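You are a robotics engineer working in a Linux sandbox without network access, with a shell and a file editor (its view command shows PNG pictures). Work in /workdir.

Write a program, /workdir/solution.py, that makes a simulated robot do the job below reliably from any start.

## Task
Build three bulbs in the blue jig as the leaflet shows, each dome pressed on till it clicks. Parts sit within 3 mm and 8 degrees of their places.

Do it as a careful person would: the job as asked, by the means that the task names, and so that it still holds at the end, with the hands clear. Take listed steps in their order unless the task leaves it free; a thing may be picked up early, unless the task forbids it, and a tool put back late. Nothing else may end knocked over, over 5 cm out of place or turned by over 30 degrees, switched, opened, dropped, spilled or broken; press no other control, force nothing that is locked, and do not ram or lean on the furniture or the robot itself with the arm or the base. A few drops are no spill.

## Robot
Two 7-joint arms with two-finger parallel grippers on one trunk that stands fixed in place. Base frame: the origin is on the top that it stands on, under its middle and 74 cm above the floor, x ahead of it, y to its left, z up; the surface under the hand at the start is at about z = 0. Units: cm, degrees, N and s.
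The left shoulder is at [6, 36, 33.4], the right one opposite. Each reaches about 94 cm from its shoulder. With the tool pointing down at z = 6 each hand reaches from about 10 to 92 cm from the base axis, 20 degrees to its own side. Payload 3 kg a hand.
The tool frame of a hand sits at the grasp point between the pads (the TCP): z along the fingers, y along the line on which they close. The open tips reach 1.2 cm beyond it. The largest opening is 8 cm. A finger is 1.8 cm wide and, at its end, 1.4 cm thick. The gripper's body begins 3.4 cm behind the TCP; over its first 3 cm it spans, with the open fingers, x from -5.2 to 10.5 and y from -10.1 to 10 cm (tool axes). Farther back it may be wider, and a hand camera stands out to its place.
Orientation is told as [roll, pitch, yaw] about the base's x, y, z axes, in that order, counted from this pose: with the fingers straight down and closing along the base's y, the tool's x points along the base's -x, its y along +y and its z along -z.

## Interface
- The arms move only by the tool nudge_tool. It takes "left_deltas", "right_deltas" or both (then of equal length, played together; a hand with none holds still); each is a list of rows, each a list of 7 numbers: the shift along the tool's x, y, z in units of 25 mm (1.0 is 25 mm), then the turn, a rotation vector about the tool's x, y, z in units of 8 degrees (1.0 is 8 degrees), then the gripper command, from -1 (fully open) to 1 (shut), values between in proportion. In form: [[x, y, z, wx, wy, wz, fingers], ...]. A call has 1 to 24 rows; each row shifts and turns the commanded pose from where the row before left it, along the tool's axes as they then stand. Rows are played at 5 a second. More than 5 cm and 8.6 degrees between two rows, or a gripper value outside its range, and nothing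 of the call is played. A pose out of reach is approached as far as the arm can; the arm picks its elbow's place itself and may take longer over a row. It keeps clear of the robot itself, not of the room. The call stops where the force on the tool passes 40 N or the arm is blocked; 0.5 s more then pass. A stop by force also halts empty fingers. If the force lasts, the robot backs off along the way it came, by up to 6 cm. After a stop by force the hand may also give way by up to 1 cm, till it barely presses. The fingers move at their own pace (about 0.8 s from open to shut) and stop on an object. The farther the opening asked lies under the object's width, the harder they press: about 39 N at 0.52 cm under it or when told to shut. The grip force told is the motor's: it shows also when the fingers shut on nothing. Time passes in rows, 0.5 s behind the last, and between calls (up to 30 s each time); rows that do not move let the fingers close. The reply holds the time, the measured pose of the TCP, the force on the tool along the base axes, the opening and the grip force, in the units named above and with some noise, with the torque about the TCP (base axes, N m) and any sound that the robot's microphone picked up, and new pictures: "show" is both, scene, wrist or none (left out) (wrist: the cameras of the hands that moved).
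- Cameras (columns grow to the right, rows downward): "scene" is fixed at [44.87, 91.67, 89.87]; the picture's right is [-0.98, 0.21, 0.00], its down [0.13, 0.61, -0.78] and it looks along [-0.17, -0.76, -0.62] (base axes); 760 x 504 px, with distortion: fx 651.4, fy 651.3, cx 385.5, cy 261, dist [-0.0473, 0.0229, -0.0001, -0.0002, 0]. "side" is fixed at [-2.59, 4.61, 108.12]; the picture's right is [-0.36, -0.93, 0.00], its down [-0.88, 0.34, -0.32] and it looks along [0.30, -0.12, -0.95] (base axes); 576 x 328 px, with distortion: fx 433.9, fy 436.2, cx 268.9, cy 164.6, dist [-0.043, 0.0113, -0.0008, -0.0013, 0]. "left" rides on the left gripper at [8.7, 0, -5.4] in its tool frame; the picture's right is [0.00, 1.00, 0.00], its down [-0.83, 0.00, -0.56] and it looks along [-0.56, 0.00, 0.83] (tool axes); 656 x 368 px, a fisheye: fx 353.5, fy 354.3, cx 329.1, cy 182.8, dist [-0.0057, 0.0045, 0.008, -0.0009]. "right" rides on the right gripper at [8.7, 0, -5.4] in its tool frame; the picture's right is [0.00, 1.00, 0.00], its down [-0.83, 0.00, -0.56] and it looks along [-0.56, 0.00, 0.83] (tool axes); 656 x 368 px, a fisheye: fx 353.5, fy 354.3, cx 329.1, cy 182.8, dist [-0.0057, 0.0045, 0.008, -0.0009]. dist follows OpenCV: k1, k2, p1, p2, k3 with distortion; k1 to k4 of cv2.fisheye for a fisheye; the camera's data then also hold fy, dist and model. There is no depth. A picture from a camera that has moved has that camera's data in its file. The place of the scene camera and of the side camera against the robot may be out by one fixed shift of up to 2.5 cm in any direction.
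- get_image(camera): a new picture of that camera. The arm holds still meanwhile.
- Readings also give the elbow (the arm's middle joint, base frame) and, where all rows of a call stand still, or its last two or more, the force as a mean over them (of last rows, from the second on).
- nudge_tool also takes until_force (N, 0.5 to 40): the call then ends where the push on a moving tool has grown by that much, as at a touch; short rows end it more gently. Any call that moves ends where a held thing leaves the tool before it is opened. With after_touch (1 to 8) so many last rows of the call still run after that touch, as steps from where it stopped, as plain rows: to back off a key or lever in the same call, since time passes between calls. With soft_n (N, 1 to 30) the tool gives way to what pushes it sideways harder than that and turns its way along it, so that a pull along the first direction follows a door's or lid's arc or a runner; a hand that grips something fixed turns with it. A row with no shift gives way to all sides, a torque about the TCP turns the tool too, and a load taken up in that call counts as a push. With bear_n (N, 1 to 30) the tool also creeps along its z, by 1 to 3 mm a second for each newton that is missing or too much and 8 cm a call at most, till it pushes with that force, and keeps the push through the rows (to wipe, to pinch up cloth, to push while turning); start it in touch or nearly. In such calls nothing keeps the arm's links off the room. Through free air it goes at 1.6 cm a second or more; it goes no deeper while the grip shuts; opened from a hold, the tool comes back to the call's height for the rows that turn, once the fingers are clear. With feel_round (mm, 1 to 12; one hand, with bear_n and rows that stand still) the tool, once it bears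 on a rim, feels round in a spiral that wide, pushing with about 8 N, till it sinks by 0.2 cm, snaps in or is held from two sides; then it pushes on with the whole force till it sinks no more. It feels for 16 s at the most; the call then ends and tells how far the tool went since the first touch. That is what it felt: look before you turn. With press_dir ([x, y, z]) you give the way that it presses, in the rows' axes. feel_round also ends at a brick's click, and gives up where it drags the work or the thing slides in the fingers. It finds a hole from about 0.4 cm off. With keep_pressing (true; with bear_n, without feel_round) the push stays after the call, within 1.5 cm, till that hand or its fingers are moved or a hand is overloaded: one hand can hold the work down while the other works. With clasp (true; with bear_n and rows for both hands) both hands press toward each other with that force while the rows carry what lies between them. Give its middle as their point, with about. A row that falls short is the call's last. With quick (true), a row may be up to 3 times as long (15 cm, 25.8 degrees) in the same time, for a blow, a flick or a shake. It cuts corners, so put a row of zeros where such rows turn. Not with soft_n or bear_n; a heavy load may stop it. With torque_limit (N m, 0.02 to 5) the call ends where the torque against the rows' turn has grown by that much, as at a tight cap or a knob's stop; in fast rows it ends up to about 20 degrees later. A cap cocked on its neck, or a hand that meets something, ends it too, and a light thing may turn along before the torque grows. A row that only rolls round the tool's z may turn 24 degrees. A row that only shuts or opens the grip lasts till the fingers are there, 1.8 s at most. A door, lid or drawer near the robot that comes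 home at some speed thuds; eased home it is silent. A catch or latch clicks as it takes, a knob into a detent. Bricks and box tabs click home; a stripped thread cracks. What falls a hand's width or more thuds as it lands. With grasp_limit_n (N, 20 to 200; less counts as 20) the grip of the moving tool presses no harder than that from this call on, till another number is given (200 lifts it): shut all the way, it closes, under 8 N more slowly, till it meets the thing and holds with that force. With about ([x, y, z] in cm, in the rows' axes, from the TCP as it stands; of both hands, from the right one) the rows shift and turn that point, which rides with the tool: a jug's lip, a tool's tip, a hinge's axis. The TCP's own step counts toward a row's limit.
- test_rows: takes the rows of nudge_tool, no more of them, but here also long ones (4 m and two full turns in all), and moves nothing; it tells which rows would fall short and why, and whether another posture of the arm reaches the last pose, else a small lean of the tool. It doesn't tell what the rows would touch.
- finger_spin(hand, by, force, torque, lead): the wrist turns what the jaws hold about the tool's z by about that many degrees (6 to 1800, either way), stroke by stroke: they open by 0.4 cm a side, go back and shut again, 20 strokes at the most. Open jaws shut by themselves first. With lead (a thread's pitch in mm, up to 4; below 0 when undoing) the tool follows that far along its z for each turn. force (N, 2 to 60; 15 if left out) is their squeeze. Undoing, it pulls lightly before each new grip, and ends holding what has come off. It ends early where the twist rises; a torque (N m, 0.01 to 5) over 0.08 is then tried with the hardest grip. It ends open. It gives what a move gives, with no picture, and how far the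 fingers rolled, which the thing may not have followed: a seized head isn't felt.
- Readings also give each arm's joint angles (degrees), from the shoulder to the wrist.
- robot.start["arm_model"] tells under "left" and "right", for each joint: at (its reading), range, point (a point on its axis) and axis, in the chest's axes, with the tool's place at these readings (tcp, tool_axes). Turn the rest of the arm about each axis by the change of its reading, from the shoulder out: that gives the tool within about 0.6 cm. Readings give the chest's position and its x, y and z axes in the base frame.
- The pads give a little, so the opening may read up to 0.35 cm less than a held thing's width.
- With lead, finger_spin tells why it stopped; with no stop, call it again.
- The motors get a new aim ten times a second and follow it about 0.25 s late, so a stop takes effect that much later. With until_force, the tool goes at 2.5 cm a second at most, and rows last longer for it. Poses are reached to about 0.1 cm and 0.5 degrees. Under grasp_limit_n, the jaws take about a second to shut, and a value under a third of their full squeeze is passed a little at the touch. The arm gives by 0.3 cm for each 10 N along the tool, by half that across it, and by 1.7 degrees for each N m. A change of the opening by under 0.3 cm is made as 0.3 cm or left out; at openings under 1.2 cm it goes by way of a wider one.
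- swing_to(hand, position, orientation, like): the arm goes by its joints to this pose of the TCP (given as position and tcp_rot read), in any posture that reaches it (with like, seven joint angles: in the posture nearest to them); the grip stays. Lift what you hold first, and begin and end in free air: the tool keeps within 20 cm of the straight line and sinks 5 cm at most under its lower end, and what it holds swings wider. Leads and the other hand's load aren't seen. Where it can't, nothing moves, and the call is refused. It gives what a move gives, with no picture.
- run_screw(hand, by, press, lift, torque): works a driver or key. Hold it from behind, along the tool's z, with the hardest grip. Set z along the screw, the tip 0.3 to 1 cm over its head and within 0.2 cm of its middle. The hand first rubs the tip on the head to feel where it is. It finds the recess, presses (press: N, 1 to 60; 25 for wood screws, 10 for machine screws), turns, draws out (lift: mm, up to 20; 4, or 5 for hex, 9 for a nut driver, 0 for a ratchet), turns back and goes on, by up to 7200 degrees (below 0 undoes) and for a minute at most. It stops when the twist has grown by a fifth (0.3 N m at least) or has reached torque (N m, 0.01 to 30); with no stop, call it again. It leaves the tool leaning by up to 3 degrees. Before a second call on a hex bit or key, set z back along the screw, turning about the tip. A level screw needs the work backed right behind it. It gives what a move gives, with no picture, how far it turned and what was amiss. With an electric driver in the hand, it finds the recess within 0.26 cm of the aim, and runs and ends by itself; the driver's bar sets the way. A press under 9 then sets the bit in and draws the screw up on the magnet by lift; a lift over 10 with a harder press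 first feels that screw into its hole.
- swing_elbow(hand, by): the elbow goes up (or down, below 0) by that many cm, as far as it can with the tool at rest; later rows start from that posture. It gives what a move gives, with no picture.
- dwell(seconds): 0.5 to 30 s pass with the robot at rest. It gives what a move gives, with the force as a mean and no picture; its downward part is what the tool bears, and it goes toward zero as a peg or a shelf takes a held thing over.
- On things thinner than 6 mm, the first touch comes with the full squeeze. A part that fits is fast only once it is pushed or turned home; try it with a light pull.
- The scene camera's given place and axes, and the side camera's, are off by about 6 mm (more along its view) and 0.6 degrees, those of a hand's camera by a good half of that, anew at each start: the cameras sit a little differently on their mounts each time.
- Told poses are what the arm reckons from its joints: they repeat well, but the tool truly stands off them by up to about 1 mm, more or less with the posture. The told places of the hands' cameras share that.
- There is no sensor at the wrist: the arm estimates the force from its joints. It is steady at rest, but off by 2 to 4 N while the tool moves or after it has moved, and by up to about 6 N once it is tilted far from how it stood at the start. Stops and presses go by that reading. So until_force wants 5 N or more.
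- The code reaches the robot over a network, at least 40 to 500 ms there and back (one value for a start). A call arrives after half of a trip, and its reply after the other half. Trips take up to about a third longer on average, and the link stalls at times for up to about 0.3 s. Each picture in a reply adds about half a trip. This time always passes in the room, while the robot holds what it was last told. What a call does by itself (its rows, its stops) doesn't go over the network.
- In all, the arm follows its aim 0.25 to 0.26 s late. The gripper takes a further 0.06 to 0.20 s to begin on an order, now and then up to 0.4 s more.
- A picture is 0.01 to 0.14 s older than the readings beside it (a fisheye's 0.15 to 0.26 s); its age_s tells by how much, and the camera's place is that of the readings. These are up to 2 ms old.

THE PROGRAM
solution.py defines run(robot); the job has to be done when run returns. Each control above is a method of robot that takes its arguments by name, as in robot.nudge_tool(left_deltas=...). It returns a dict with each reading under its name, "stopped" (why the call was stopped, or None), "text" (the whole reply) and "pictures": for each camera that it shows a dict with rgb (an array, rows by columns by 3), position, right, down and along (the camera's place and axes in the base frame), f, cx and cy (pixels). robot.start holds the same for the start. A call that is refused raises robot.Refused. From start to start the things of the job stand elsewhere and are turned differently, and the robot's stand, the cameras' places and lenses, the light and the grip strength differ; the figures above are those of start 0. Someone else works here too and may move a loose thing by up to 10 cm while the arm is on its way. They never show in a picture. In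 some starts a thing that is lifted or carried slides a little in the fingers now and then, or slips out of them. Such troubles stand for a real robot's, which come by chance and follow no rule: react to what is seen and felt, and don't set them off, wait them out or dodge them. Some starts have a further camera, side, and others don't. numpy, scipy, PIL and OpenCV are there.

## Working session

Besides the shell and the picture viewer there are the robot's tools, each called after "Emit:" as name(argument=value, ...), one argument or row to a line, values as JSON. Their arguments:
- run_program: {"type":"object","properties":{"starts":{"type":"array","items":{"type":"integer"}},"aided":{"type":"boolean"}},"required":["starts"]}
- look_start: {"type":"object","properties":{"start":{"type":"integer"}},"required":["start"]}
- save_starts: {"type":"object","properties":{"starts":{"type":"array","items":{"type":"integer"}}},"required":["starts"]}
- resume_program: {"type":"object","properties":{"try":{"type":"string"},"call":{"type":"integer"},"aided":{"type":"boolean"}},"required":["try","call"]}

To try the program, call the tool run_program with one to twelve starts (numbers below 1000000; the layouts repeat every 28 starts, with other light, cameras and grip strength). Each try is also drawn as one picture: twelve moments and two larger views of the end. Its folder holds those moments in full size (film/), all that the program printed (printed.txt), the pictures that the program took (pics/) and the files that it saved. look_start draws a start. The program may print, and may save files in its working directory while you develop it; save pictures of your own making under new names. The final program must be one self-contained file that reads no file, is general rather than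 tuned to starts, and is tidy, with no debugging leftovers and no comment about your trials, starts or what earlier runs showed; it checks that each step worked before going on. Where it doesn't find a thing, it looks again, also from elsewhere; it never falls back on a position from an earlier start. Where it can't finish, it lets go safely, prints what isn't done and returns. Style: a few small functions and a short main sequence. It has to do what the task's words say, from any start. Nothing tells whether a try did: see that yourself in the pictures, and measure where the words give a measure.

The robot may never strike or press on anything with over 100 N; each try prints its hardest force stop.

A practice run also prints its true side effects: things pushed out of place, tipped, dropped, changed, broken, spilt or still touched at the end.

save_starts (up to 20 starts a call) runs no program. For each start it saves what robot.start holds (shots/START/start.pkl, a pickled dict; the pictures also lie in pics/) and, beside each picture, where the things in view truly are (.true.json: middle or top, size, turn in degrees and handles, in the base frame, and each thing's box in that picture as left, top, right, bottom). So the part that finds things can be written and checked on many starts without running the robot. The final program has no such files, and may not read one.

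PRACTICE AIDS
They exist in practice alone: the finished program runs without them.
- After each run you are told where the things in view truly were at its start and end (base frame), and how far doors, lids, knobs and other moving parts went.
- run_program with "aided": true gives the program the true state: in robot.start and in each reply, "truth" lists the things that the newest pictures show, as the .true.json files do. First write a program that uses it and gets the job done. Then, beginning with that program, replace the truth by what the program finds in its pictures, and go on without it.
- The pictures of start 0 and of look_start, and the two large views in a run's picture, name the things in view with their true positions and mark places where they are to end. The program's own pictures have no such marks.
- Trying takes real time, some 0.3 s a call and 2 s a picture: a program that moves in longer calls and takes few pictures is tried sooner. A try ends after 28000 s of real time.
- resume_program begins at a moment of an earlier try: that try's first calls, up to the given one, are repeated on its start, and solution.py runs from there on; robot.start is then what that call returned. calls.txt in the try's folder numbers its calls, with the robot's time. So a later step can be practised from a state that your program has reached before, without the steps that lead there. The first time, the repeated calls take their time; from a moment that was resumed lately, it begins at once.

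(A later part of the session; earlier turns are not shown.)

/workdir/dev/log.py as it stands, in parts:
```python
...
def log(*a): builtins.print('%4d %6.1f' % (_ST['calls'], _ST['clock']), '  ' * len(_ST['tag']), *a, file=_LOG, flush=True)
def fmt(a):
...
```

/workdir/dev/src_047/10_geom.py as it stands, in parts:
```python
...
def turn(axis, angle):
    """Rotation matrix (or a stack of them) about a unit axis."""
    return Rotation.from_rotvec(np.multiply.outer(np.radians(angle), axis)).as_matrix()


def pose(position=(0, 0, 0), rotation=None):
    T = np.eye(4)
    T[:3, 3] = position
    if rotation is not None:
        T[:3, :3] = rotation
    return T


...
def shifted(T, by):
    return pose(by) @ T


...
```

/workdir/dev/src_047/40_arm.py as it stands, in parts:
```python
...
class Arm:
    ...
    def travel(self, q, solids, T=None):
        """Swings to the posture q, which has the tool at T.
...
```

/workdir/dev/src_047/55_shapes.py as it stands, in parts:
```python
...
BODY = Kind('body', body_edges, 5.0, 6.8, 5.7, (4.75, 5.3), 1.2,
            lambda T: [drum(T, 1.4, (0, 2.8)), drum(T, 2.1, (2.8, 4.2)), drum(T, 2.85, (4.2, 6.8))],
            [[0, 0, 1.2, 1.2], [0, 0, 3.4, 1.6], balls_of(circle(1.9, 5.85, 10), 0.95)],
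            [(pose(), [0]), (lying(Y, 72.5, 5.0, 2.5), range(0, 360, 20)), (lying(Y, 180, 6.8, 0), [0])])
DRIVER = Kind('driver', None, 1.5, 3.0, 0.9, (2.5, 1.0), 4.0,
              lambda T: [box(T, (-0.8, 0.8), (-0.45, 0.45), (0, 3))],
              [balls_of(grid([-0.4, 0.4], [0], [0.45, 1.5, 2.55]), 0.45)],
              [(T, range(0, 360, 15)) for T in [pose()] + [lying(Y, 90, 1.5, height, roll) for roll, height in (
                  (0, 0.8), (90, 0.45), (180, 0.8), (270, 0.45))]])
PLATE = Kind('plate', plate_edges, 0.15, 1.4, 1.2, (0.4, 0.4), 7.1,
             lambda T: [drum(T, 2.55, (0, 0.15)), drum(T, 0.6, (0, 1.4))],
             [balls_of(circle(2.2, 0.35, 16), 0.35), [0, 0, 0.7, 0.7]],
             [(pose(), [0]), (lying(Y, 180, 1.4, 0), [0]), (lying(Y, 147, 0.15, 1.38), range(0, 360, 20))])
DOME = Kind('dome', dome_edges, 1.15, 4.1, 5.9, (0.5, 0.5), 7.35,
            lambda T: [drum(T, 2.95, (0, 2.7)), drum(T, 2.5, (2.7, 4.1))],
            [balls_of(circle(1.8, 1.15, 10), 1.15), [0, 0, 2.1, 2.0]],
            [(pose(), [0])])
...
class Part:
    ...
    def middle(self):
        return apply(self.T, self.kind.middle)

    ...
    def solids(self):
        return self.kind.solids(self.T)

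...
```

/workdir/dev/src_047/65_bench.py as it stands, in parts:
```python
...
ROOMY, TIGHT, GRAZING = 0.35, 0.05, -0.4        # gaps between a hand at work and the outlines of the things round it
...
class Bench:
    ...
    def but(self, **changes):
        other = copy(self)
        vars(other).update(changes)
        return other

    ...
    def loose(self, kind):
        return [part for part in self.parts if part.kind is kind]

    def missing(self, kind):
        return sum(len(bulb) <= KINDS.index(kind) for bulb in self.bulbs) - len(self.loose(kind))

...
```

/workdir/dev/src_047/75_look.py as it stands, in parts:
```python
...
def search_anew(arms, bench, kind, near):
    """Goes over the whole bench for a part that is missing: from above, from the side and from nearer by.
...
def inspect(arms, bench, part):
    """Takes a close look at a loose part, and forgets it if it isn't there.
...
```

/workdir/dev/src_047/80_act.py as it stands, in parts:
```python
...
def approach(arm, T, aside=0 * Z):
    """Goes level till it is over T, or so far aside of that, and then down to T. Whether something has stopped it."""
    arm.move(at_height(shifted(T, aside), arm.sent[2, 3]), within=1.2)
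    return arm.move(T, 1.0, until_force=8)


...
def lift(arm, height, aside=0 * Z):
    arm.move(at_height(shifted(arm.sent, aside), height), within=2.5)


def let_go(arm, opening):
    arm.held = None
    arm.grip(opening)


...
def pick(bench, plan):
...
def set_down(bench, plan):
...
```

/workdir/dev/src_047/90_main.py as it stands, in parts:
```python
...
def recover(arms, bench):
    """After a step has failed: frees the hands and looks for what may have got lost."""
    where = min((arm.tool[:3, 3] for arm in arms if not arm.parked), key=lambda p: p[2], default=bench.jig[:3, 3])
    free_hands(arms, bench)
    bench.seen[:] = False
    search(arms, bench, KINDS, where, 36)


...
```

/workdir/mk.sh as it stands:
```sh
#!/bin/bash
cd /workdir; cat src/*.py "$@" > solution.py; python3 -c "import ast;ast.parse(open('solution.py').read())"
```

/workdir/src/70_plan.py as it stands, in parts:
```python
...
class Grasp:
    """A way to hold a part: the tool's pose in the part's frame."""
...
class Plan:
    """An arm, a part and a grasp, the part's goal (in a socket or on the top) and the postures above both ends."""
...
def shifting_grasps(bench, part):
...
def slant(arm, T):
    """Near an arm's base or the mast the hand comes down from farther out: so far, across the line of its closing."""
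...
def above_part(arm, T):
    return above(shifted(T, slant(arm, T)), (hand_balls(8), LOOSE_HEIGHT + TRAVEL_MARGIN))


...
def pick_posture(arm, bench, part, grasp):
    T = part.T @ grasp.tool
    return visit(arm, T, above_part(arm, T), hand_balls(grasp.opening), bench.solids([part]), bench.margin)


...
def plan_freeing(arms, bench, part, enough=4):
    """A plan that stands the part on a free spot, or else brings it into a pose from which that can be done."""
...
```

```bash
cd /workdir && cat dev/x_plate.py; cat dev/imp.sh; cat src/75_look.py; cat src/65_bench.py
```

```text
# ==== dev: turn plates over, forget them, then right them again
_wrap('pass_on', True)
def _flip_plate(arms, bench, part, rest):
    inspect(arms, bench, part)
    gs = list(grasps(bench, part, 30, [0]))
    plan = best_plan(bench, part, [(arm, g, pose(MEETING, turn(X, 90 * arm.side) @ turn(Z, roll)) @ inv(g.tool), None, 0) for arm, g, roll in product(arms, gs, range(45, 360, 90))], 1)
    if not plan: return
    pick(bench, plan); carry(bench, plan)
    giver, taker = plan.arm, plan.arm.other
    plate = Part(PLATE, giver.tool @ giver.held.T)
    holds = [Grasp(PLATE, pose(-0.4 * Z, plan.grasp.tool[:3, :3] @ pointing(a)), 2.1, 5.05) for a in (90, -90)]
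    ways = [[plate.T @ g.tool @ pose(-b * Z) for b in (10, 0)] for g in holds]
    q, _, T, g = min([(*taker.posture(w, hand_balls(8), bench.solids()), w[0], g) for w, g in zip(ways, holds)], key=lambda o: o[1])
    taker.grip(g.opening); taker.travel(q, bench.solids(), T)
    take(taker, plate, g, -4 * plate.T[:3, 2]); log('NOTE staged grip', taker.width)
    let_go(giver, plan.grasp.opening); giver.move(giver.sent @ pose(-12 * Z), within=3); giver.park(bench.solids())
    g = Grasp(PLATE, pose(-0.4 * Z), 2.1, 5.05); taker.held.T = inv(g.tool)
    old = PLATE.rests; PLATE.rests = [old[rest]]
    try:
        part, spots = Part(PLATE, taker.tool @ taker.held.T), None
        put_aside(taker, bench)
    finally: PLATE.rests = old
    log('NOTE flipped')
_fa2 = fit_all
def fit_all(arms, bench, kind):
    if kind is PLATE:
        for part, rest in zip(sorted(bench.loose(PLATE), key=lambda p: -p.middle[0]), (2, 2, 1)):
            try: _flip_plate(arms, bench, part, rest)
            except Stuck: log('NOTE flipfail'); recover(arms, bench)
        bench.parts = [p for p in bench.parts if not p.on_head]
        recover(arms, bench)
        log('NOTE plates', fmt(bench.loose(PLATE)))
    if kind is not DOME: _fa2(arms, bench, kind)
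LIMIT = 2200
cd /tmp && python3 -c "
import importlib.util
s=importlib.util.spec_from_file_location('s','/workdir/solution.py');m=importlib.util.module_from_spec(s);s.loader.exec_module(m);print('imports ok')"
# ---------------------------------------------------------------- looking round

def go(arm, bench, q, T):
    arm.other.park(bench.solids())
    arm.travel(q, bench.solids(), T)


def from_above(swivel, tilt, R):
    return abs(swivel) / 120 + abs(tilt) / 12


def look_at(arms, bench, point, distance, dislike=from_above):
    """A picture of the point by the arm that can take it best, or None."""
    point = np.array(point, float)
    options = [(*arm.viewpoint(point, distance, bench.solids(), dislike), arm) for arm in arms]
    for _, q, T, arm in sorted(options, key=lambda option: option[0] + option[3].parked):
        if q is not None:
            try:
                go(arm, bench, q, T)
            except Stuck:
                continue
            view = arm.look()
            arm.hide_robot(view)
            return view
    return None


def find_jig(arms, bench):
    """Looks along the bench for a blue oblong, and makes sure of it from right above."""
    views = []
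    for y, distance in ((-20, 55), (10, 50), (-45, 50), (-20, 42), (40, 50), (-70, 50)):
        views += filter(None, [look_at(arms, bench, [30, y, 0], distance)])
        jig, score = guess_jig(views)
        view = score > 0.3 and look_at(arms, bench, jig[:3, 3], 42)
        if view:
            views.append(view)
            jig, match = fit_jig(view, guess_jig([view])[0], [1, 1, 0.5, 0.5, 0.5, 3], (10, 6, 4, 3, 2))
            if match > 0.7:
                return bench.set_jig(jig)
    raise Stuck('the jig was not found')


def calibrate(arm, bench, swivels):
    """Learns from pictures of the jig how the hand's camera sits, and where the jig is."""
    views = []
    for wanted, distance in zip(swivels, (20, 27, 20)):
        def dislike(swivel, tilt, R):
            return abs(swivel - wanted) / 30 + np.degrees(np.arccos(-R[2, 2])) / 15

        tries = (look_at([arm], bench, apply(bench.jig, 2 * Z), distance + more, dislike) for more in (0, 8, 20))
        views += islice(filter(None, tries), 1)
    views = [view for view in views if view.shows(view.project(apply(bench.jig, grid([-9, 9], [0], [2])))).any()]
    if views:
        mount, jig, match = fit_mount(views, bench.jig)
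        if match > 0.6:
            arm.mount, arm.calibrated = mount, True
            bench.set_jig(jig)


def survey(arms, bench):
    """Finds the jig, the things round it and the parts."""
    find_jig(arms, bench)
    for swivels in ((-90, 0, 90), (-45, 20, 60)):
        for arm in sorted(arms, key=lambda arm: -abs(bench.jig[1, 3] - arm.base[1])):
            if not arm.calibrated:
                calibrate(arm, bench, swivels)
    points = [(x, bench.jig[1, 3] + y, 0) for x, y in ((18, -36), (40, -36), (40, 0), (18, 0), (18, 40), (40, 40))]
    views = list(filter(None, (look_at(arms, bench, point, 42) for point in points)))
    bench.find_fixtures(views)
    for view in views:
        bench.notice(view)
    search(arms, bench, KINDS, bench.jig[:3, 3], 36)


def search(arms, bench, kinds, near, distance, dislike=from_above):
    """Looks at what has not been seen, the nearest first, till no part of these kinds is missing."""
    robot = [*MAST[:1], *(drum(pose(arm.base), 9, (0, 9)) for arm in arms)]
    wanted = bench.within(CELLS) & (clearance(balls_of(CELLS.reshape(-1, 3), 0)[:, None], robot + bench.fixed)
                                    > 0).reshape(CELLS.shape[:2])
    remote = np.linalg.norm(CELLS - near, axis=-1)
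    for _ in range(14):
        wanted &= ~bench.seen
        need = cv2.GaussianBlur(wanted.astype(np.float32), (0, 0), 7) * wanted
        if need.max() < 0.1 or all(bench.missing(kind) <= 0 for kind in kinds):
            return
        point = CELLS.reshape(-1, 3)[((need > 0.1) * (need + 0.3) / (remote + 15)).argmax()]
        wanted &= np.linalg.norm(CELLS - point, axis=-1) > 7
        view = look_at(arms, bench, point, distance, dislike)
        if view:
            bench.notice(view)


def search_anew(arms, bench, kind, near):
    """Goes over the whole bench for a part that is missing: from above, from the side and from nearer by.

    Where there seem to be too many of another kind, it may have been taken for one of them."""
    for distance, slant in ((36, 0), (30, 24), (28, 0)):
        for part in sorted(bench.parts, key=lambda part: np.linalg.norm(part.middle - near)):
            if bench.missing(kind) > 0 > bench.missing(part.kind) and part in bench.parts and not part.inspected:
                with suppress(Stuck):
                    inspect(arms, bench, part)
        if bench.missing(kind) > 0:
            bench.seen[:] = False
            search(arms, bench, [kind], near, distance, lambda swivel, tilt, R: from_above(swivel, tilt - slant, R))


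def inspect(arms, bench, part):
    """Takes a close look at a loose part, and forgets it if it isn't there.

    How a driver stands, and which way an overturned plate is tipped, show only at a slant."""
    def dislike(swivel, tilt, R):
        if part.kind is PLATE and part.on_head:
            return abs(swivel) / 120 + (34 - tilt) / 4
        return abs(swivel) / 120 + (abs(tilt - 24) / 10 if part.kind is DRIVER else tilt / 12 + 3 * (tilt > 20))

    for distance in (16, 21, 26, 33, 42)[part.kind is not BODY or not part.upright:]:
        view = look_at(arms, bench, part.middle, distance, dislike)
        if view is None:
            continue
        part.distance = np.inf
        bench.notice(view)
        if part not in bench.parts:
            raise Stuck(f'the {part.kind.name} is gone')
        part.inspected = np.isfinite(part.distance)
        if part.inspected and part.kind is BODY and part.upright:
            angle = pocket_turn(view, part.T)
            part.T, part.inspected = part.T @ pose(rotation=turn(Z, angle or 0)), angle is not None
        if part.inspected:
            return
    bench.parts.remove(part)
    raise Stuck(f"the {part.kind.name} can't be made out")
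# ---------------------------------------------------------------- what is known of the bench

REACH_ALONG = 58        # the job's things lie within this distance to either side of the jig
WALL = 44               # and the wall stands this far behind it
CEILING = 90            # the arms keep under this height
ROOMY, TIGHT, GRAZING = 0.35, 0.05, -0.4        # gaps between a hand at work and the outlines of the things round it
CELLS = grid(MAP_X, MAP_Y, [1.5]).reshape(len(MAP_X), len(MAP_Y), 3)


def bare(view):
    return ramp(np.abs(view.grey - 80), 45, 25) * ramp(np.abs(view.blue), 0.08, 0.04)


def guess_jig(views):
    blue = mosaic(views, lambda view: ramp(view.blue, 0.07, 0.14), JIG_TOP)
    return find_oblong(blue, mosaic(views, bare, 0.5), (12.45, 2.97), range(-180, 0, 5))


class Bench:
    def __init__(self):
        self.jig = self.tray = None
        self.origin = pose([24, 0, 0])      # the base's axes at the jig; till it is found, as near as it may be
        self.fixed = [level(13), self.across(14, 27.5)]     # till more has been seen
        self.screens = []           # corners of things that hide the top
        self.parts = []             # the loose ones
        self.bulbs = [[], [], []]   # the parts that sit in each socket
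        self.unchecked = None       # the plan by which a part was put in that has still to be checked
        self.strokes = []           # from where and by how much the robot has tried to drag parts
        self.seen = np.zeros(CELLS.shape[:2], bool)
        self.margin = ROOMY

    def but(self, **changes):
        other = copy(self)
        vars(other).update(changes)
        return other

    def set_jig(self, T):
        first, self.origin = self.jig is None, pose(T[:3, 3] * [1, 1, 0])
        self.jig = self.origin @ pose(rotation=turn(Z, yaw_of(T[:3, 0])))
        if first:
            self.fixed = [level(LOOSE_HEIGHT), self.across(14, 27.5), *self.surroundings()]

    def across(self, behind, height, span=(-200, 200)):
        """All that lies farther than this behind the jig, up to the height."""
        return box(self.origin, (behind, 90), span, (0, height))

    def surroundings(self):
        """Room for whatever stands beyond the job's own stretch of the bench."""
        spans = (-200, -REACH_ALONG - 6), (REACH_ALONG + 6, 200)
        return [self.across(behind, height, span) for span in spans for behind, height in ((-14, 13), (19, 27.5))]

    def find_fixtures(self, views):
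        near = np.abs(CELLS[..., 1] - self.jig[1, 3]) < REACH_ALONG - 15
        self.fixed = [*self.surroundings(), box(self.jig, (-12.5, 12.5), (-3, 3), (0, JIG_TOP)),
                      box(self.jig, (-14.7, 14.7), (-1.15, 1.15), (0, 0.32))]
        self.fixed += [drum(self.jig @ pose(x * X), 0.5, (0, 0.55)) for x in (-13.55, 13.55)]
        self.fixed += [drum(self.jig @ pose(i * PITCH * X), 1.8, (0, 3.1)) for i in (-1, 0, 1)]

        white = mosaic(views, whiteness, 0.3)
        foot, score = find_oblong(white, 1 - white, (21, 1.2), np.arange(-120, -60, 1.5), near, open_back=True)
        if score > 0.6:
            board = foot @ pose(-1.2 * Y, turn(X, -36))
            self.fixed += [box(board, (-21.7, 21.7), (-0.5, 9), (0, 33.2)), box(foot, (-21.7, 21.7), (6, 21), (0, 10))]
            self.screens.append(np.vstack([apply(board, grid([-22, 22], [-0.3], [0, 33])),
                                           apply(foot, grid([-22, 22], [21], [0]))]))
        else:
            self.fixed.append(self.across(19, 27.5))

        dark = mosaic(views, lambda view: ramp(view.grey, 95, 45) * ramp(np.abs(view.blue), 0.08, 0.04), 0.6)
        tray, score = find_oblong(dark, (1 - dark) * mosaic(views, bare, 0.6), TRAY_HALF, range(-180, 0, 3), near)
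        if score > 0.12:
            self.tray = tray = fit_tray(views, tray)
            self.fixed.append(box(tray, *np.outer(TRAY_HALF + 0.1, [-1, 1]), (0, TRAY_TOP)))
            for x in (-7.7, 0, 7.7):
                self.fixed += [drum(tray @ pose([x, -4, 0]), 1.9, (0, 2.5)),
                               box(tray, (x - 1.2, x + 1.2), (3.8, 5.6), (0, 1.6))]

        red = mosaic(views, lambda view: ramp(view.red, 0.15, 0.25), 3) > 0.5
        labels, count = ndimage.label(ndimage.binary_opening(red & (np.abs(CELLS[..., 0] - 25) < 25), iterations=3))
        for i in range(count):
            centre, size, angle = cv2.minAreaRect(CELLS[labels == i + 1, :2].astype(np.float32))
            spans = np.outer(np.add(size, 1.5), [-0.5, 0.5])
            self.fixed.append(box(pose([*centre, 0], turn(Z, angle)), *spans, (0, 3.1)))

    def on_tray(self, point):
        return self.tray is not None and (np.abs(apply(inv(self.tray), point)[:2]) < TRAY_HALF).all()

    def floor(self, point):
        if (np.abs(apply(inv(self.jig), point)[:2]) < [12.45, 2.97]).all():
            return JIG_TOP
        return TRAY_TOP * self.on_tray(point)

    def within(self, points):
        return (np.abs(points - self.jig[:3, 3] + 3 * X)[..., :2] < [31, REACH_ALONG]).all(-1)

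    def solids(self, without=()):
        parts = [part for part in sum(self.bulbs, self.parts) if part not in without]
        room = [self.across(WALL, 150), box(pose(), (-90, 120), (-200, 200), (CEILING, 200))]
        return room + MAST + self.fixed + [solid for part in parts for solid in part.solids]

    def seat(self, kind, socket):
        """Where a part belongs. The driver's board is toward the robot, and all else goes by the body."""
        if self.bulbs[socket]:
            return self.bulbs[socket][0].T @ pose((kind.seat - BODY.seat) * Z)
        return self.jig @ pose([(socket - 1) * PITCH, 0, kind.seat])

    def open_sockets(self, kind):
        return [i for i, bulb in enumerate(self.bulbs) if len(bulb) == KINDS.index(kind)]

    def loose(self, kind):
        return [part for part in self.parts if part.kind is kind]

    def missing(self, kind):
        return sum(len(bulb) <= KINDS.index(kind) for bulb in self.bulbs) - len(self.loose(kind))

    def notice(self, view):
        """Brings the list of loose parts up to date with a picture."""
        for corners in self.screens + [part.hull for bulb in self.bulbs for part in bulb]:
            view.hide(corners)
        rows, columns = view.grey.shape
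        ground = view.on_level(grid(range(rows), range(columns))[:, ::-1].reshape(rows, columns, 2), 2.0)
        allowed = self.within(ground) & (view.hidden == 0) & (unit(view.eye - ground)[..., 2] > 0.64)
        found = find_white_parts(view, allowed, self.floor) + find_drivers(view, allowed, self.floor)
        found = [part for part in found if view.shows(view.project(part.hull)).mean() > 0.75]
        for part in found:
            view.hide(part.hull)

        def plain(points):
            round_them = view.shows(view.project(points[..., None, :] + circle(2.5, 0, 8))).all(-1)
            return round_them & (unit(view.eye - points)[..., 2] > 0.75)

        self.seen |= plain(CELLS) & (np.linalg.norm(view.eye - CELLS, axis=-1) < 52)
        for old in list(self.parts):
            room = 1.5 if old.kind is DRIVER else 3.5
            new = min((p for p in found if (p.kind is DRIVER) == (old.kind is DRIVER)),
                      key=lambda p: np.linalg.norm(p.middle - old.middle), default=None)
            if new and np.linalg.norm(new.middle - old.middle) < room:
                found.remove(new)
                if new.distance < max(old.distance, 30):
                    old.update(new)
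            elif plain(old.middle) and np.linalg.norm(old.middle - view.eye) < max(old.distance, 35):
                self.parts.remove(old)
        self.parts += found
```

```bash
cd /workdir && cat > dev/x_mast.py <<'EOF'

# ==== dev: set parts down next to the mast, forget them, then fetch them again
def _stage(arms, bench, kind, r, ang):
    spot = r * np.array([np.cos(np.radians(ang)), np.sin(np.radians(ang)), 0])
    ghost = Part(kind, pose(spot)); there = bench.but(parts=bench.parts + [ghost])
    for margin in (TIGHT, GRAZING):
        holds = [(pick_posture(arm, there.but(margin=margin), ghost, g), arm, g) for g in shifting_grasps(there.but(margin=margin), ghost) for arm in arms]
        holds = sorted((h for h in holds if h[0][0] is not None), key=lambda h: h[0][1])
        if holds: break
    for (q, _), arm, g in holds[:12]:
        for part in sorted(bench.loose(kind), key=lambda p: -p.middle[0]):
            if not part.upright: continue
            for a in ([0, 180] if kind is DRIVER else range(0, 360, 30)):
                g2 = Grasp(kind, pose(rotation=turn(Z, a)) @ g.tool, g.opening - g.width)
                p, c = pick_posture(arm, bench, part, g2)
                if p is not None and c < 6:
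                    plan = Plan(c, arm, part, g2, ghost.T @ pose(rotation=turn(Z, -a)), None, p, q)
                    pick(bench, plan); T = ghost.T @ g.tool; top, aside = above_part(arm, T), slant(arm, T)
                    arm.travel(q, bench.solids(), top)
                    log('NOTE staging', kind.name, spot, 'touched', approach(arm, shifted(T, 0.05 * Z), aside))
                    let_go(arm, g.opening); lift(arm, top[2, 3], aside)
                    return spot
    log('NOTE nostage', kind.name)
def fit_all(arms, bench, kind):
    ang = [-25, 0, 25, -40, 10, 60][int(abs(bench.jig[1, 3]) * 1.0 + 0.5) % 6]
    r = {PLATE: 7.4, DRIVER: 6.3, DOME: 8.1, BODY: 8.0}[kind]
    try:
        for part in bench.loose(kind)[:]:
            if kind is DRIVER: inspect(arms, bench, part)
        spot = _stage(arms, bench, kind, r, ang)
    except Stuck: log('NOTE stagefail'); recover(arms, bench); return
    if spot is None: return
    recover(arms, bench)
    for _ in range(6):
        try:
            if bench.missing(kind) > 0: search_anew(arms, bench, kind, spot)
            part = min(bench.loose(kind), key=lambda p: np.linalg.norm(p.middle - spot))
            if np.linalg.norm(part.middle - spot) > 5: break
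            if not part.inspected: inspect(arms, bench, part)
            plan = next(filter(None, (plan_freeing(arms, bench.but(margin=m), part) for m in (ROOMY, TIGHT, GRAZING))), None)
            if not plan: log('NOTE noplan', fmt(part)); return
            pick(bench, plan); set_down(bench, plan); log('NOTE fetched', kind.name); return
        except Stuck: recover(arms, bench)
    log('NOTE lost', kind.name)
LIMIT = 2200
EOF
./mk.sh dev/log.py dev/x_mast.py && bash dev/imp.sh && cat dev/mock.py | head -40
```

```text
imports ok
# kinematic stand-in for the robot
class Mock:
    class Refused(Exception): pass
    def __init__(s, n):
        s.start = pickle.load(open(f'/workdir/shots/{n % 28}/start.pkl', 'rb'))
        s.C = {h: Chain(s.start['arm_model'][h], np.array(s.start['chest position'])) for h in ('left', 'right')}
        s.q = {h: np.array(s.start[h + '_joint angles']) for h in s.C}
        s.w = {h: 8.0 for h in s.C}; s.clock = 0; s.log = []
        s.cam = {h: inv(s.C[h].tool(s.q[h])[0]) @ View(s.start['pictures'][h]).told for h in s.C}
    def reply(s, dt=1):
        s.clock += dt
        r = {'stopped': None, 'clock': s.clock, 'text': '', 'pictures': {}}
        for h in s.C:
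            T = s.C[h].tool(s.q[h])[0]
            r.update({h + '_position': T[:3, 3].tolist(), h + '_tcp_rot': Rotation.from_matrix(T[:3, :3] @ DOWN).as_euler('xyz', True).tolist(),
                      h + '_joint angles': s.q[h].tolist(), h + '_width': s.w[h], h + '_ft_force': [0, 0, 0]})
        return r
    def swing_to(s, hand, position, orientation, like):
        T = pose(position, Rotation.from_euler('xyz', orientation, True).as_matrix() @ DOWN)
        q, ok = s.C[hand].follow(like, T)
        if not ok[0]: raise s.Refused('mock')
        dt = 1.3 + np.abs(q[0] - s.q[hand]).max() / 50
        s.q[hand] = q[0]; s.log.append('swing'); return s.reply(dt)
    def nudge_tool(s, left_deltas=None, right_deltas=None, **kw):
        for h, rows in (('left', left_deltas), ('right', right_deltas)):
            if rows is None: continue
            T = s.C[h].tool(s.q[h])[0]
            for r in rows:
                r = np.array(r); assert np.linalg.norm(r[:3]) <= 2.001 and np.linalg.norm(r[3:6]) * 8 <= 8.6
                T = T @ twist(np.r_[r[:3] * 2.5, r[3:6] * 8]); s.q[h] = s.C[h].follow(s.q[h], T)[0][0]; s.w[h] = 4 - 4 * r[6]
        s.log.append('nudge'); return s.reply(0.6 + 0.2 * len(rows or left_deltas))
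    def dwell(s, seconds): return s.reply(seconds)
    def get_image(s, camera):
        r = s.reply(0.1); T = s.C[camera].tool(s.q[camera])[0] @ s.cam[camera]; s.log.append('pic')
        r['pictures'] = {camera: dict(s.start['pictures'][camera], position=T[:3, 3], right=T[:3, 0], down=T[:3, 1], along=T[:3, 2])}
        return r
```

Emit:
run_program(
  starts=[202,209,183,214,218,184],
  aided=true,
)

```text
start 202: the program ran to its end; ended at 617 s after 285 calls; force stops 0; side effects: none; picture: runs/048_start202/film.png
truly, at the start (base frame, cm): bulb body middle [34.7, -24.6, 4.0], turned -144.0 degrees; bulb driver middle [21.9, -15.8, 2.1], turned 125.0 degrees; diode plate middle [17.1, -82.9, 0.7], turned -119.0 degrees; bulb body middle [12.7, -22.3, 3.4], turned 27.0 degrees; bulb driver middle [35.3, -46.5, 1.5], turned 53.0 degrees; diode plate middle [28.2, -76.5, 0.7], turned -6.0 degrees; bulb body middle [42.5, -41.5, 3.4], turned 72.0 degrees; bulb driver middle [34.8, -35.3, 1.5], turned 122.0 degrees; diode plate middle [35.6, -61.5, 0.7], turned -163.0 degrees; opal dome middle [17.7, -67.1, 2.1], turned -142.0 degrees; opal dome middle [45.7, -82.4, 2.1], turned 3.0 degrees; opal dome middle [33.5, -90.7, 2.1], turned 75.0 degrees; leaflet middle [61.1, -30.9, 13.3], turned -92.0 degrees; scrap tray middle [32.2, 16.0, 1.5], turned -90.0 degrees
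truly, at the end (base frame, cm): bulb body middle [34.7, -24.6, 4.0], turned -144.0 degrees; bulb driver middle [21.9, -15.8, 2.1], turned 125.0 degrees; diode plate middle [17.1, -82.9, 0.7], turned -119.0 degrees; bulb body middle [12.7, -22.3, 3.4], turned 27.0 degrees; bulb driver middle [15.1, 3.6, 0.5], turned -20.0 degrees; diode plate middle [28.2, -76.5, 0.7], turned -6.0 degrees; bulb body middle [8.1, 3.3, 2.0], turned 31.0 degrees; bulb driver middle [34.8, -35.3, 1.5], turned 122.0 degrees; diode plate middle [35.6, -61.5, 0.7], turned -163.0 degrees; opal dome middle [17.7, -67.1, 2.1], turned -142.0 degrees; opal dome middle [45.7, -82.4, 2.1], turned 3.0 degrees; opal dome middle [33.5, -90.7, 2.1], turned 75.0 degrees

start 209: the program ran to its end; ended at 441 s after 212 calls; force stops 0; side effects: none; picture: runs/048_start209/film.png
truly, at the start (base frame, cm): bulb body middle [16.7, -25.8, 3.4], turned 142.0 degrees; bulb driver middle [45.1, -12.5, 1.5], turned 96.0 degrees; diode plate middle [42.1, -39.6, 0.7], turned 73.0 degrees; bulb body middle [23.0, -4.7, 4.0], turned -153.0 degrees; bulb driver middle [39.9, -8.9, 1.5], turned 46.0 degrees; diode plate middle [26.1, -72.4, 0.7], turned -161.0 degrees; bulb body middle [40.1, -16.9, 2.0], turned 61.0 degrees; bulb driver middle [42.4, -13.1, 1.5], turned 83.0 degrees; diode plate middle [36.7, -77.0, 0.7], turned -18.0 degrees; opal dome middle [39.6, -27.9, 2.1], turned -106.0 degrees; opal dome middle [19.9, -42.7, 2.1], turned 40.0 degrees; opal dome middle [34.8, -60.2, 2.1], turned 147.0 degrees; leaflet middle [59.3, -31.5, 13.3], turned -93.0 degrees
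truly, at the end (base frame, cm): bulb body middle [16.7, -25.8, 3.4], turned 142.0 degrees; bulb driver middle [45.1, -12.5, 1.5], turned 96.0 degrees; diode plate middle [12.3, -12.0, 0.7], turned -50.0 degrees; bulb body middle [46.1, 4.0, 3.4], turned -152.0 degrees; diode plate middle [26.1, -72.4, 0.7], turned -161.0 degrees; bulb body middle [40.1, -16.9, 2.0], turned 61.0 degrees; bulb driver middle [42.4, -13.1, 1.5], turned 83.0 degrees; diode plate middle [36.7, -77.0, 0.7], turned -18.0 degrees; opal dome middle [46.3, -68.0, 2.1], turned -163.0 degrees; opal dome middle [19.9, -42.7, 2.1], turned 40.0 degrees; opal dome middle [34.8, -60.2, 2.1], turned 147.0 degrees

start 183: the program ran to its end; ended at 450 s after 220 calls; force stops 0; side effects: none; picture: runs/048_start183/film.png
truly, at the start (base frame, cm): bulb body middle [4.8, -22.1, 3.4], turned 52.0 degrees; bulb driver middle [30.3, -15.9, 2.1], turned 157.0 degrees; diode plate middle [22.2, -64.9, 0.7], turned 102.0 degrees; bulb body middle [40.7, -30.0, 3.4], turned -29.0 degrees; bulb driver middle [20.9, -30.8, 1.5], turned 111.0 degrees; diode plate middle [20.0, -81.8, 0.7], turned -143.0 degrees; bulb body middle [23.1, 3.6, 3.4], turned -117.0 degrees; bulb driver middle [31.6, -7.1, 2.1], turned 131.0 degrees; diode plate middle [47.6, -71.3, 0.7], turned -100.0 degrees; opal dome middle [31.0, -63.2, 2.1], turned 109.0 degrees; opal dome middle [4.2, -56.8, 2.1], turned 95.0 degrees; opal dome middle [47.8, -54.9, 2.1], turned -60.0 degrees; leaflet middle [58.9, -24.8, 13.3], turned -92.0 degrees
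truly, at the end (base frame, cm): bulb body middle [4.8, -22.1, 3.4], turned 52.0 degrees; bulb driver middle [30.3, -15.9, 2.1], turned 157.0 degrees; diode plate middle [22.2, -64.9, 0.7], turned 102.0 degrees; bulb body middle [46.3, 8.0, 3.4], turned -84.0 degrees; bulb driver middle [20.9, -30.8, 1.5], turned 111.0 degrees; diode plate middle [20.0, -81.8, 0.7], turned -143.0 degrees; bulb body middle [23.1, 3.6, 3.4], turned -117.0 degrees; bulb driver middle [12.3, 12.1, 1.5], turned 150.0 degrees; diode plate middle [40.1, -73.9, 0.7], turned 174.0 degrees; opal dome middle [31.0, -63.2, 2.1], turned 109.0 degrees; opal dome middle [4.2, -56.8, 2.1], turned 95.0 degrees; opal dome middle [12.3, -11.9, 2.1], turned 120.0 degrees

start 214: the program ran to its end; ended at 148 s after 63 calls; force stops 0; side effects: none; picture: runs/048_start214/film.png
truly, at the start (base frame, cm): bulb body middle [21.3, -25.4, 4.0], turned 171.0 degrees; bulb driver middle [28.5, -48.0, 1.5], turned 138.0 degrees; diode plate middle [35.4, -65.8, 0.7], turned 107.0 degrees; bulb body middle [36.6, -50.2, 3.4], turned 8.0 degrees; bulb driver middle [22.0, -32.3, 2.1], turned 19.0 degrees; diode plate middle [18.4, -88.4, 0.7], turned 113.0 degrees; bulb body middle [8.1, -61.0, 3.4], turned 117.0 degrees; bulb driver middle [29.8, -53.1, 1.5], turned 153.0 degrees; diode plate middle [33.7, -100.2, 0.7], turned -82.0 degrees; opal dome middle [15.9, -74.9, 2.1], turned 2.0 degrees; opal dome middle [27.2, -107.9, 2.1], turned 83.0 degrees; opal dome middle [5.2, -90.0, 2.1], turned -10.0 degrees; leaflet middle [55.1, 28.0, 13.3], turned -90.0 degrees; scrap tray middle [27.2, 1.0, 1.5], turned -90.0 degrees
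truly, at the end (base frame, cm): bulb body middle [21.3, -25.4, 4.0], turned 171.0 degrees; bulb driver middle [28.5, -48.0, 1.5], turned 138.0 degrees; diode plate middle [35.4, -65.8, 0.7], turned 107.0 degrees; bulb body middle [36.6, -50.2, 3.4], turned 8.0 degrees; bulb driver middle [22.0, -32.3, 2.1], turned 19.0 degrees; diode plate middle [18.4, -88.4, 0.7], turned 113.0 degrees; bulb body middle [8.1, -61.0, 3.4], turned 117.0 degrees; bulb driver middle [29.8, -53.1, 1.5], turned 153.0 degrees; diode plate middle [33.7, -100.2, 0.7], turned -82.0 degrees; opal dome middle [15.9, -74.9, 2.1], turned 2.0 degrees; opal dome middle [27.2, -107.9, 2.1], turned 83.0 degrees; opal dome middle [5.2, -90.0, 2.1], turned -10.0 degrees

start 218: the program ran to its end; ended at 453 s after 199 calls; force stops 0; side effects: none; picture: runs/048_start218/film.png
truly, at the start (base frame, cm): bulb body middle [43.7, 21.2, 3.4], turned -109.0 degrees; bulb driver middle [26.0, 20.7, 2.1], turned 126.0 degrees; diode plate middle [40.1, -18.5, 0.7], turned -35.0 degrees; bulb body middle [23.2, -15.1, 3.4], turned 78.0 degrees; bulb driver middle [22.7, 1.0, 1.5], turned 155.0 degrees; diode plate middle [28.7, -31.9, 0.7], turned -180.0 degrees; bulb body middle [23.6, 13.6, 4.0], turned -172.0 degrees; bulb driver middle [29.5, 13.2, 2.1], turned -40.0 degrees; diode plate middle [19.0, -63.1, 0.7], turned 133.0 degrees; opal dome middle [43.5, -35.8, 2.1], turned -88.0 degrees; opal dome middle [3.9, -51.1, 2.1], turned 3.0 degrees; opal dome middle [35.9, -49.4, 2.1], turned -145.0 degrees; leaflet middle [61.0, -13.5, 13.3], turned -87.0 degrees
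truly, at the end (base frame, cm): bulb body middle [43.6, 25.6, 2.0], turned -63.0 degrees; bulb driver middle [26.0, 20.7, 2.1], turned 126.0 degrees; diode plate middle [46.2, -63.0, 0.7], turned -102.0 degrees; bulb body middle [23.2, -15.1, 3.4], turned 78.0 degrees; bulb driver middle [22.7, 1.0, 1.5], turned 155.0 degrees; diode plate middle [28.7, -31.9, 0.7], turned -180.0 degrees; bulb body middle [23.6, 13.6, 4.0], turned -172.0 degrees; bulb driver middle [42.2, -0.8, 1.5], turned -60.0 degrees; diode plate middle [19.0, -63.1, 0.7], turned 133.0 degrees; opal dome middle [12.1, -10.9, 2.1], turned -118.0 degrees; opal dome middle [3.9, -51.1, 2.1], turned 3.0 degrees; opal dome middle [35.9, -49.4, 2.1], turned -145.0 degrees

start 184: the program ran to its end; ended at 576 s after 305 calls; force stops 0; side effects: none; picture: runs/048_start184/film.png
truly, at the start (base frame, cm): bulb body middle [41.3, -26.1, 3.4], turned 100.0 degrees; bulb driver middle [53.1, -10.6, 1.5], turned -151.0 degrees; diode plate middle [24.5, -61.8, 0.7], turned 41.0 degrees; bulb body middle [3.7, -17.2, 3.4], turned -53.0 degrees; bulb driver middle [32.6, -16.2, 2.1], turned 172.0 degrees; diode plate middle [42.0, -44.6, 0.7], turned -86.0 degrees; bulb body middle [33.7, -36.8, 3.4], turned -28.0 degrees; bulb driver middle [17.4, -31.5, 1.5], turned -160.0 degrees; diode plate middle [23.1, -78.2, 0.7], turned 129.0 degrees; opal dome middle [42.8, -67.7, 2.1], turned 92.0 degrees; opal dome middle [20.7, -88.8, 2.1], turned 65.0 degrees; opal dome middle [9.7, -54.3, 2.1], turned -133.0 degrees
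truly, at the end (base frame, cm): bulb body middle [8.2, -0.1, 3.4], turned 41.0 degrees; bulb driver middle [53.1, -10.6, 1.5], turned -151.0 degrees; diode plate middle [24.5, -61.8, 0.7], turned 41.0 degrees; bulb body middle [3.7, -17.2, 3.4], turned -53.0 degrees; bulb driver middle [18.6, 4.2, 0.5], turned -90.0 degrees; diode plate middle [42.0, -44.6, 0.7], turned -86.0 degrees; bulb body middle [33.7, -36.8, 3.4], turned -28.0 degrees; bulb driver middle [17.4, -31.5, 1.5], turned -160.0 degrees; diode plate middle [23.1, -78.2, 0.7], turned 129.0 degrees; opal dome middle [42.8, -67.7, 2.1], turned 92.0 degrees; opal dome middle [20.7, -88.8, 2.1], turned 65.0 degrees; opal dome middle [9.7, -54.3, 2.1], turned -133.0 degrees
```

```bash
cd /workdir; for s in 202 209 183 218 184; do echo "== $s"; grep -E "NOTE|STUCK|REFUSED|NO ROUTE| ! |pick " runs/048_start$s/log.txt | cut -c1-170 | sed 's/  */ /g' | head -40; done
```

```text
== 202
 67 126.2 pick <plan right <body [ 42.58 -41.49 -0.03] yaw0 tilt0.0 m0.99 d42> cost2.5 sockNone goal[8. 0. 0.] g[-12. 44. 28.]>
 79 161.3 NOTE staging body [8. 0. 0.] touched False
 254 536.5 NOTE lost body
 264 555.2 pick <plan right <driver [ 35.33 -46.46 0. ] yaw53 tilt0.0 m0.94 d23> cost2.6 sockNone goal[6.3 0. 0. ] g[ 0. 40. 0.]>
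 277 584.2 ! row 5 F by as muc [10.98 -0. 8.09] w 0.81 foot 4.77
 277 584.2 NOTE staging driver [6.3 0. 0. ] touched True
 283 592.7 NOTE lost driver
 283 592.7 NOTE nostage plate
 283 592.7 NOTE nostage dome
== 209
 62 119.5 pick <plan right <body [23.11 -4.64 0.57] yaw0 tilt0.0 m0.87 d42> cost2.7 sockNone goal[7.25 3.38 0. ] g[-14. 54. 28.]>
 74 156.9 NOTE staging body [7.25 3.38 0. ] touched False
 83 170.1 pick <plan right <body [ 7.22 3.43 -0.1 ] yaw29 tilt0.0 m0.75 d21> cost9.1 sockNone goal[46.22 4.02 0. ] g[-5. 40. 14.]>
 98 197.0 ! row 8 F by as muc [46.2 3.98 6.35] w 5.67 foot -0.11
 100 199.3 NOTE fetched body
 109 212.2 pick <plan right <driver [39.97 -8.94 0. ] yaw47 tilt0.0 m0.95 d21> cost2.3 sockNone goal[5.71 2.66 0. ] g[-12. 44. 28.]>
 121 240.9 NOTE stagefail
 129 254.4 ! row 8 F by as muc [16.62 12.29 3.29] w 0.81 foot -0.03
 131 257.1 pick <plan right <plate [ 42.18 -39.64 -0. ] yaw-0 tilt0.0 m1.00 d42> cost4.7 sockNone goal[6.71 3.13 0. ] g[-52. 22. 126.]>
 144 294.5 NOTE staging plate [6.71 3.13 0. ] touched False
 153 307.3 pick <plan right <plate [ 6.82 3.18 -0.03] yaw0 tilt0.0 m1.00 d21> cost14.0 sockNone goal[ 12.22 -11.98 0. ] g[-18. 43. 43.]>
 168 343.1 ! row 7 F by as muc [ 12.8 -11.86 1.86] w 1.05 foot 0.06
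 170 346.1 NOTE fetched plate
 170 346.1 pick <plan right <dome [ 39.79 -27.87 -0. ] yaw-0 tilt0.0 m0.95 d29> cost2.9 sockNone goal[7.34 3.42 0. ] g[-18. 43. 43.]>
 183 378.9 NOTE staging dome [7.34 3.42 0. ] touched False
 192 392.1 pick <plan right <dome [7.26 3.34 0. ] yaw-0 tilt0.0 m1.00 d22> cost16.2 sockNone goal[ 46.22 -67.98 0. ] g[-16. 38. 43.]>
 208 433.7 ! row 8 F by as muc [ 46.13 -67.99 2.08] w 5.52 foot -0.01
 210 436.9 NOTE fetched dome
== 183
 43 82.4 REFUSED swing_to right from T[ 30.5 -32.82 27.6 ][-42.6 -24. 143.2] [ 27.3 -50.9 -9.5 168.3 157.4 -27.1 66. ] to [ 36.53 -21.46 33.88] [ -5.2 -23.8 18
 63 111.3 pick <plan right <body [ 40.67 -29.98 -0.03] yaw0 tilt0.0 m0.91 d43> cost2.8 sockNone goal[7.25 3.38 0. ] g[-29. 50. 55.]>
 75 147.5 NOTE staging body [7.25 3.38 0. ] touched False
 87 164.8 pick <plan right <body [ 7.34 3.4 -0.03] yaw-59 tilt0.0 m0.85 d31> cost9.2 sockNone goal[46.23 8.03 0. ] g[-36. 28. 100.]>
 102 190.3 ! row 8 F by as muc [46.22 8.13 6.51] w 5.64 foot -0.10
 104 192.7 NOTE fetched body
 113 207.5 pick <plan right <driver [31.54 -7.12 0.6 ] yaw130 tilt0.0 m0.95 d23> cost4.0 sockNone goal[5.71 2.66 0. ] g[-12. 44. 28.]>
 125 237.8 NOTE stagefail
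 135 256.2 ! row 7 F by as muc [11.8 12.3 3.43] w 0.83 foot 0.14
 137 258.9 pick <plan right <plate [ 47.76 -71.21 -0. ] yaw0 tilt0.0 m1.00 d43> cost3.1 sockNone goal[6.71 3.13 0. ] g[-18. 43. 43.]>
 151 298.5 NOTE staging plate [6.71 3.13 0. ] touched False
 160 310.7 pick <plan right <plate [ 6.74 3.17 -0.02] yaw0 tilt0.0 m0.97 d21> cost15.6 sockNone goal[ 40.23 -73.97 0. ] g[-18. 43. 43.]>
 175 349.8 ! row 7 F by as muc [ 40.55 -74.2 1.87] w 1.09 foot 0.20
 177 352.8 NOTE fetched plate
 177 352.8 pick <plan right <dome [ 47.87 -54.9 0. ] yaw0 tilt0.0 m0.94 d46> cost3.9 sockNone goal[7.34 3.42 0. ] g[ 69. 0. -166.]>
 190 392.4 NOTE staging dome [7.34 3.42 0. ] touched False
 199 405.2 pick <plan right <dome [7.41 3.34 0.01] yaw-0 tilt0.0 m1.00 d22> cost13.4 sockNone goal[ 12.23 -11.97 0. ] g[-16. 38. 43.]>
 214 439.8 ! row 7 F by as muc [ 12.15 -11.87 2.01] w 5.56 foot 0.04
 216 442.8 NOTE fetched dome
== 218
 61 119.5 pick <plan left <body [43.79 20.97 -0.03] yaw0 tilt0.0 m0.98 d42> cost2.2 sockNone goal[8. 0. 0.] g[ 0. 45. 0.]>
 70 150.1 ! ft han thing left the tool; the commanded pose [35.53 20.1 19.28] w 3.9 foot 12.74
 70 150.1 NOTE stagefail
 83 172.0 pick <plan left <driver [29.5 13.05 0.6 ] yaw-42 tilt0.0 m0.96 d20> cost2.6 sockNone goal[6.3 0. 0. ] g[ 0. 40. 0.]>
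 95 200.0 NOTE stagefail
 104 216.2 ! row 7 F by as much [42.43 -1.39 3.23] w 0.8 foot -0.06
 106 219.4 pick <plan left <plate [ 40.03 -18.47 -0. ] yaw-0 tilt0.0 m1.00 d42> cost4.7 sockNone goal[7.4 0. 0. ] g[-12. 44. 28.]>
 119 255.3 NOTE staging plate [7.4 0. 0. ] touched False
 131 275.5 pick <plan right <plate [ 7.45 -0.14 -0.02] yaw0 tilt0.0 m0.94 d21> cost11.3 sockNone goal[ 46.19 -62.99 0. ] g[-0. 40. 0.]>
 151 336.3 ! row 7 F by as muc [ 46.44 -63.02 1.86] w 1.1 foot 0.24
 153 339.8 NOTE fetched plate
 153 339.8 pick <plan right <dome [ 43.45 -35.7 0. ] yaw-0 tilt0.0 m1.00 d44> cost3.3 sockNone goal[8.1 0. 0. ] g[-24. 41. 57.]>
 166 375.7 NOTE staging dome [8.1 0. 0. ] touched False
 175 388.6 pick <plan left <dome [8.02 0.02 0.01] yaw-0 tilt0.0 m1.00 d22> cost11.9 sockNone goal[ 12.19 -10.99 0. ] g[-0. 40. -0.]>
 193 441.8 ! row 7 F by as much [ 12.15 -10.85 2.02] w 5.55 foot 0.06
 195 444.9 NOTE fetched dome
== 184
 64 106.9 pick <plan right <body [ 41.23 -26.06 -0.03] yaw0 tilt0.0 m0.88 d45> cost2.8 sockNone goal[8. 0. 0.] g[-24. 41. 57.]>
 76 140.6 NOTE staging body [8. 0. 0.] touched False
 229 419.5 REFUSED swing_to right from T[ 24.48 -49.78 19. ][ 14.7 44.4 -34.7] [-30.6 -10.1 -6.2 154.1 -0.8 81.9 0.8] to [ 13.87 -20.43 51.12] [ 35.59 -97. 
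 230 432.2 REFUSED swing_to right from T[ 31.04 -31.88 37.08][11.6 5.9 9.2] [ 2.7 -53.6 -1.6 156.5 10.1 83.8 -9.2] to [ 13.87 -20.43 51.12] [ 35.59 -97. 
 231 433.6 REFUSED swing_to right from T[ 24.47 -23.62 45.13][ 15.5 -12.1 33.8] [ 19.4 -75.3 0.9 157.6 15.4 84.8 -14. ] to [ 13.87 -20.43 51.12] [ 35.59 -97. 
 235 445.4 REFUSED swing_to right from T[ 35.81 -65.77 46.28][ 0.1 -0.2 55. ] [ -46. -25. 0.7 125. 0.5 80.1 -100.4] to [ 19.45 -21.28 48.47] [ 27.7 -86
 236 447.3 REFUSED swing_to right from T[ 35.21 -36.71 50.64][ 0.5 -14.1 49.7] [ -9. -55.5 1.5 141.4 9.1 82.8 -58.2] to [ 19.45 -21.28 48.47] [ 27.7 -86.3 
 237 448.6 REFUSED swing_to right from T[ 28.08 -26.83 50.19][ 7.6 -20. 47.5] [ 9.1 -71. 2.1 149.9 13.8 83.9 -37.4] to [ 19.45 -21.28 48.47] [ 27.7 -86.3 
 262 490.2 NOTE lost body
 272 504.8 pick <plan right <driver [ 32.6 -16.15 0.6 ] yaw171 tilt0.0 m0.96 d22> cost4.5 sockNone goal[6.3 0. 0. ] g[ 0. 40. 0.]>
 282 529.6 REFUSED swing_to right from T[ 42.22 -16.27 20.29][-59.1 3.8 163.4] [ 130.3 38.8 -104.1 147.5 -124.3 -15.2 -10.3] to [35.83 -6.18 46.28] [ 45. -25. 
 282 529.6 REFUSED swing_to right from T[ 42.22 -16.27 20.29][-59.1 3.8 163.4] [ 130.3 38.8 -104.1 147.5 -124.3 -15.2 -10.3] to [52.46 -7.83 22.06] [ 87.65 6.
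 289 544.3 ! row 4 F by as muc [11.15 0.03 8.34] w 0.83 foot 5.02
 289 544.3 NOTE staging driver [6.3 0. 0. ] touched True
 295 552.0 NOTE lost driver
 295 552.0 NOTE nostage plate
 295 552.0 NOTE nostage dome
```

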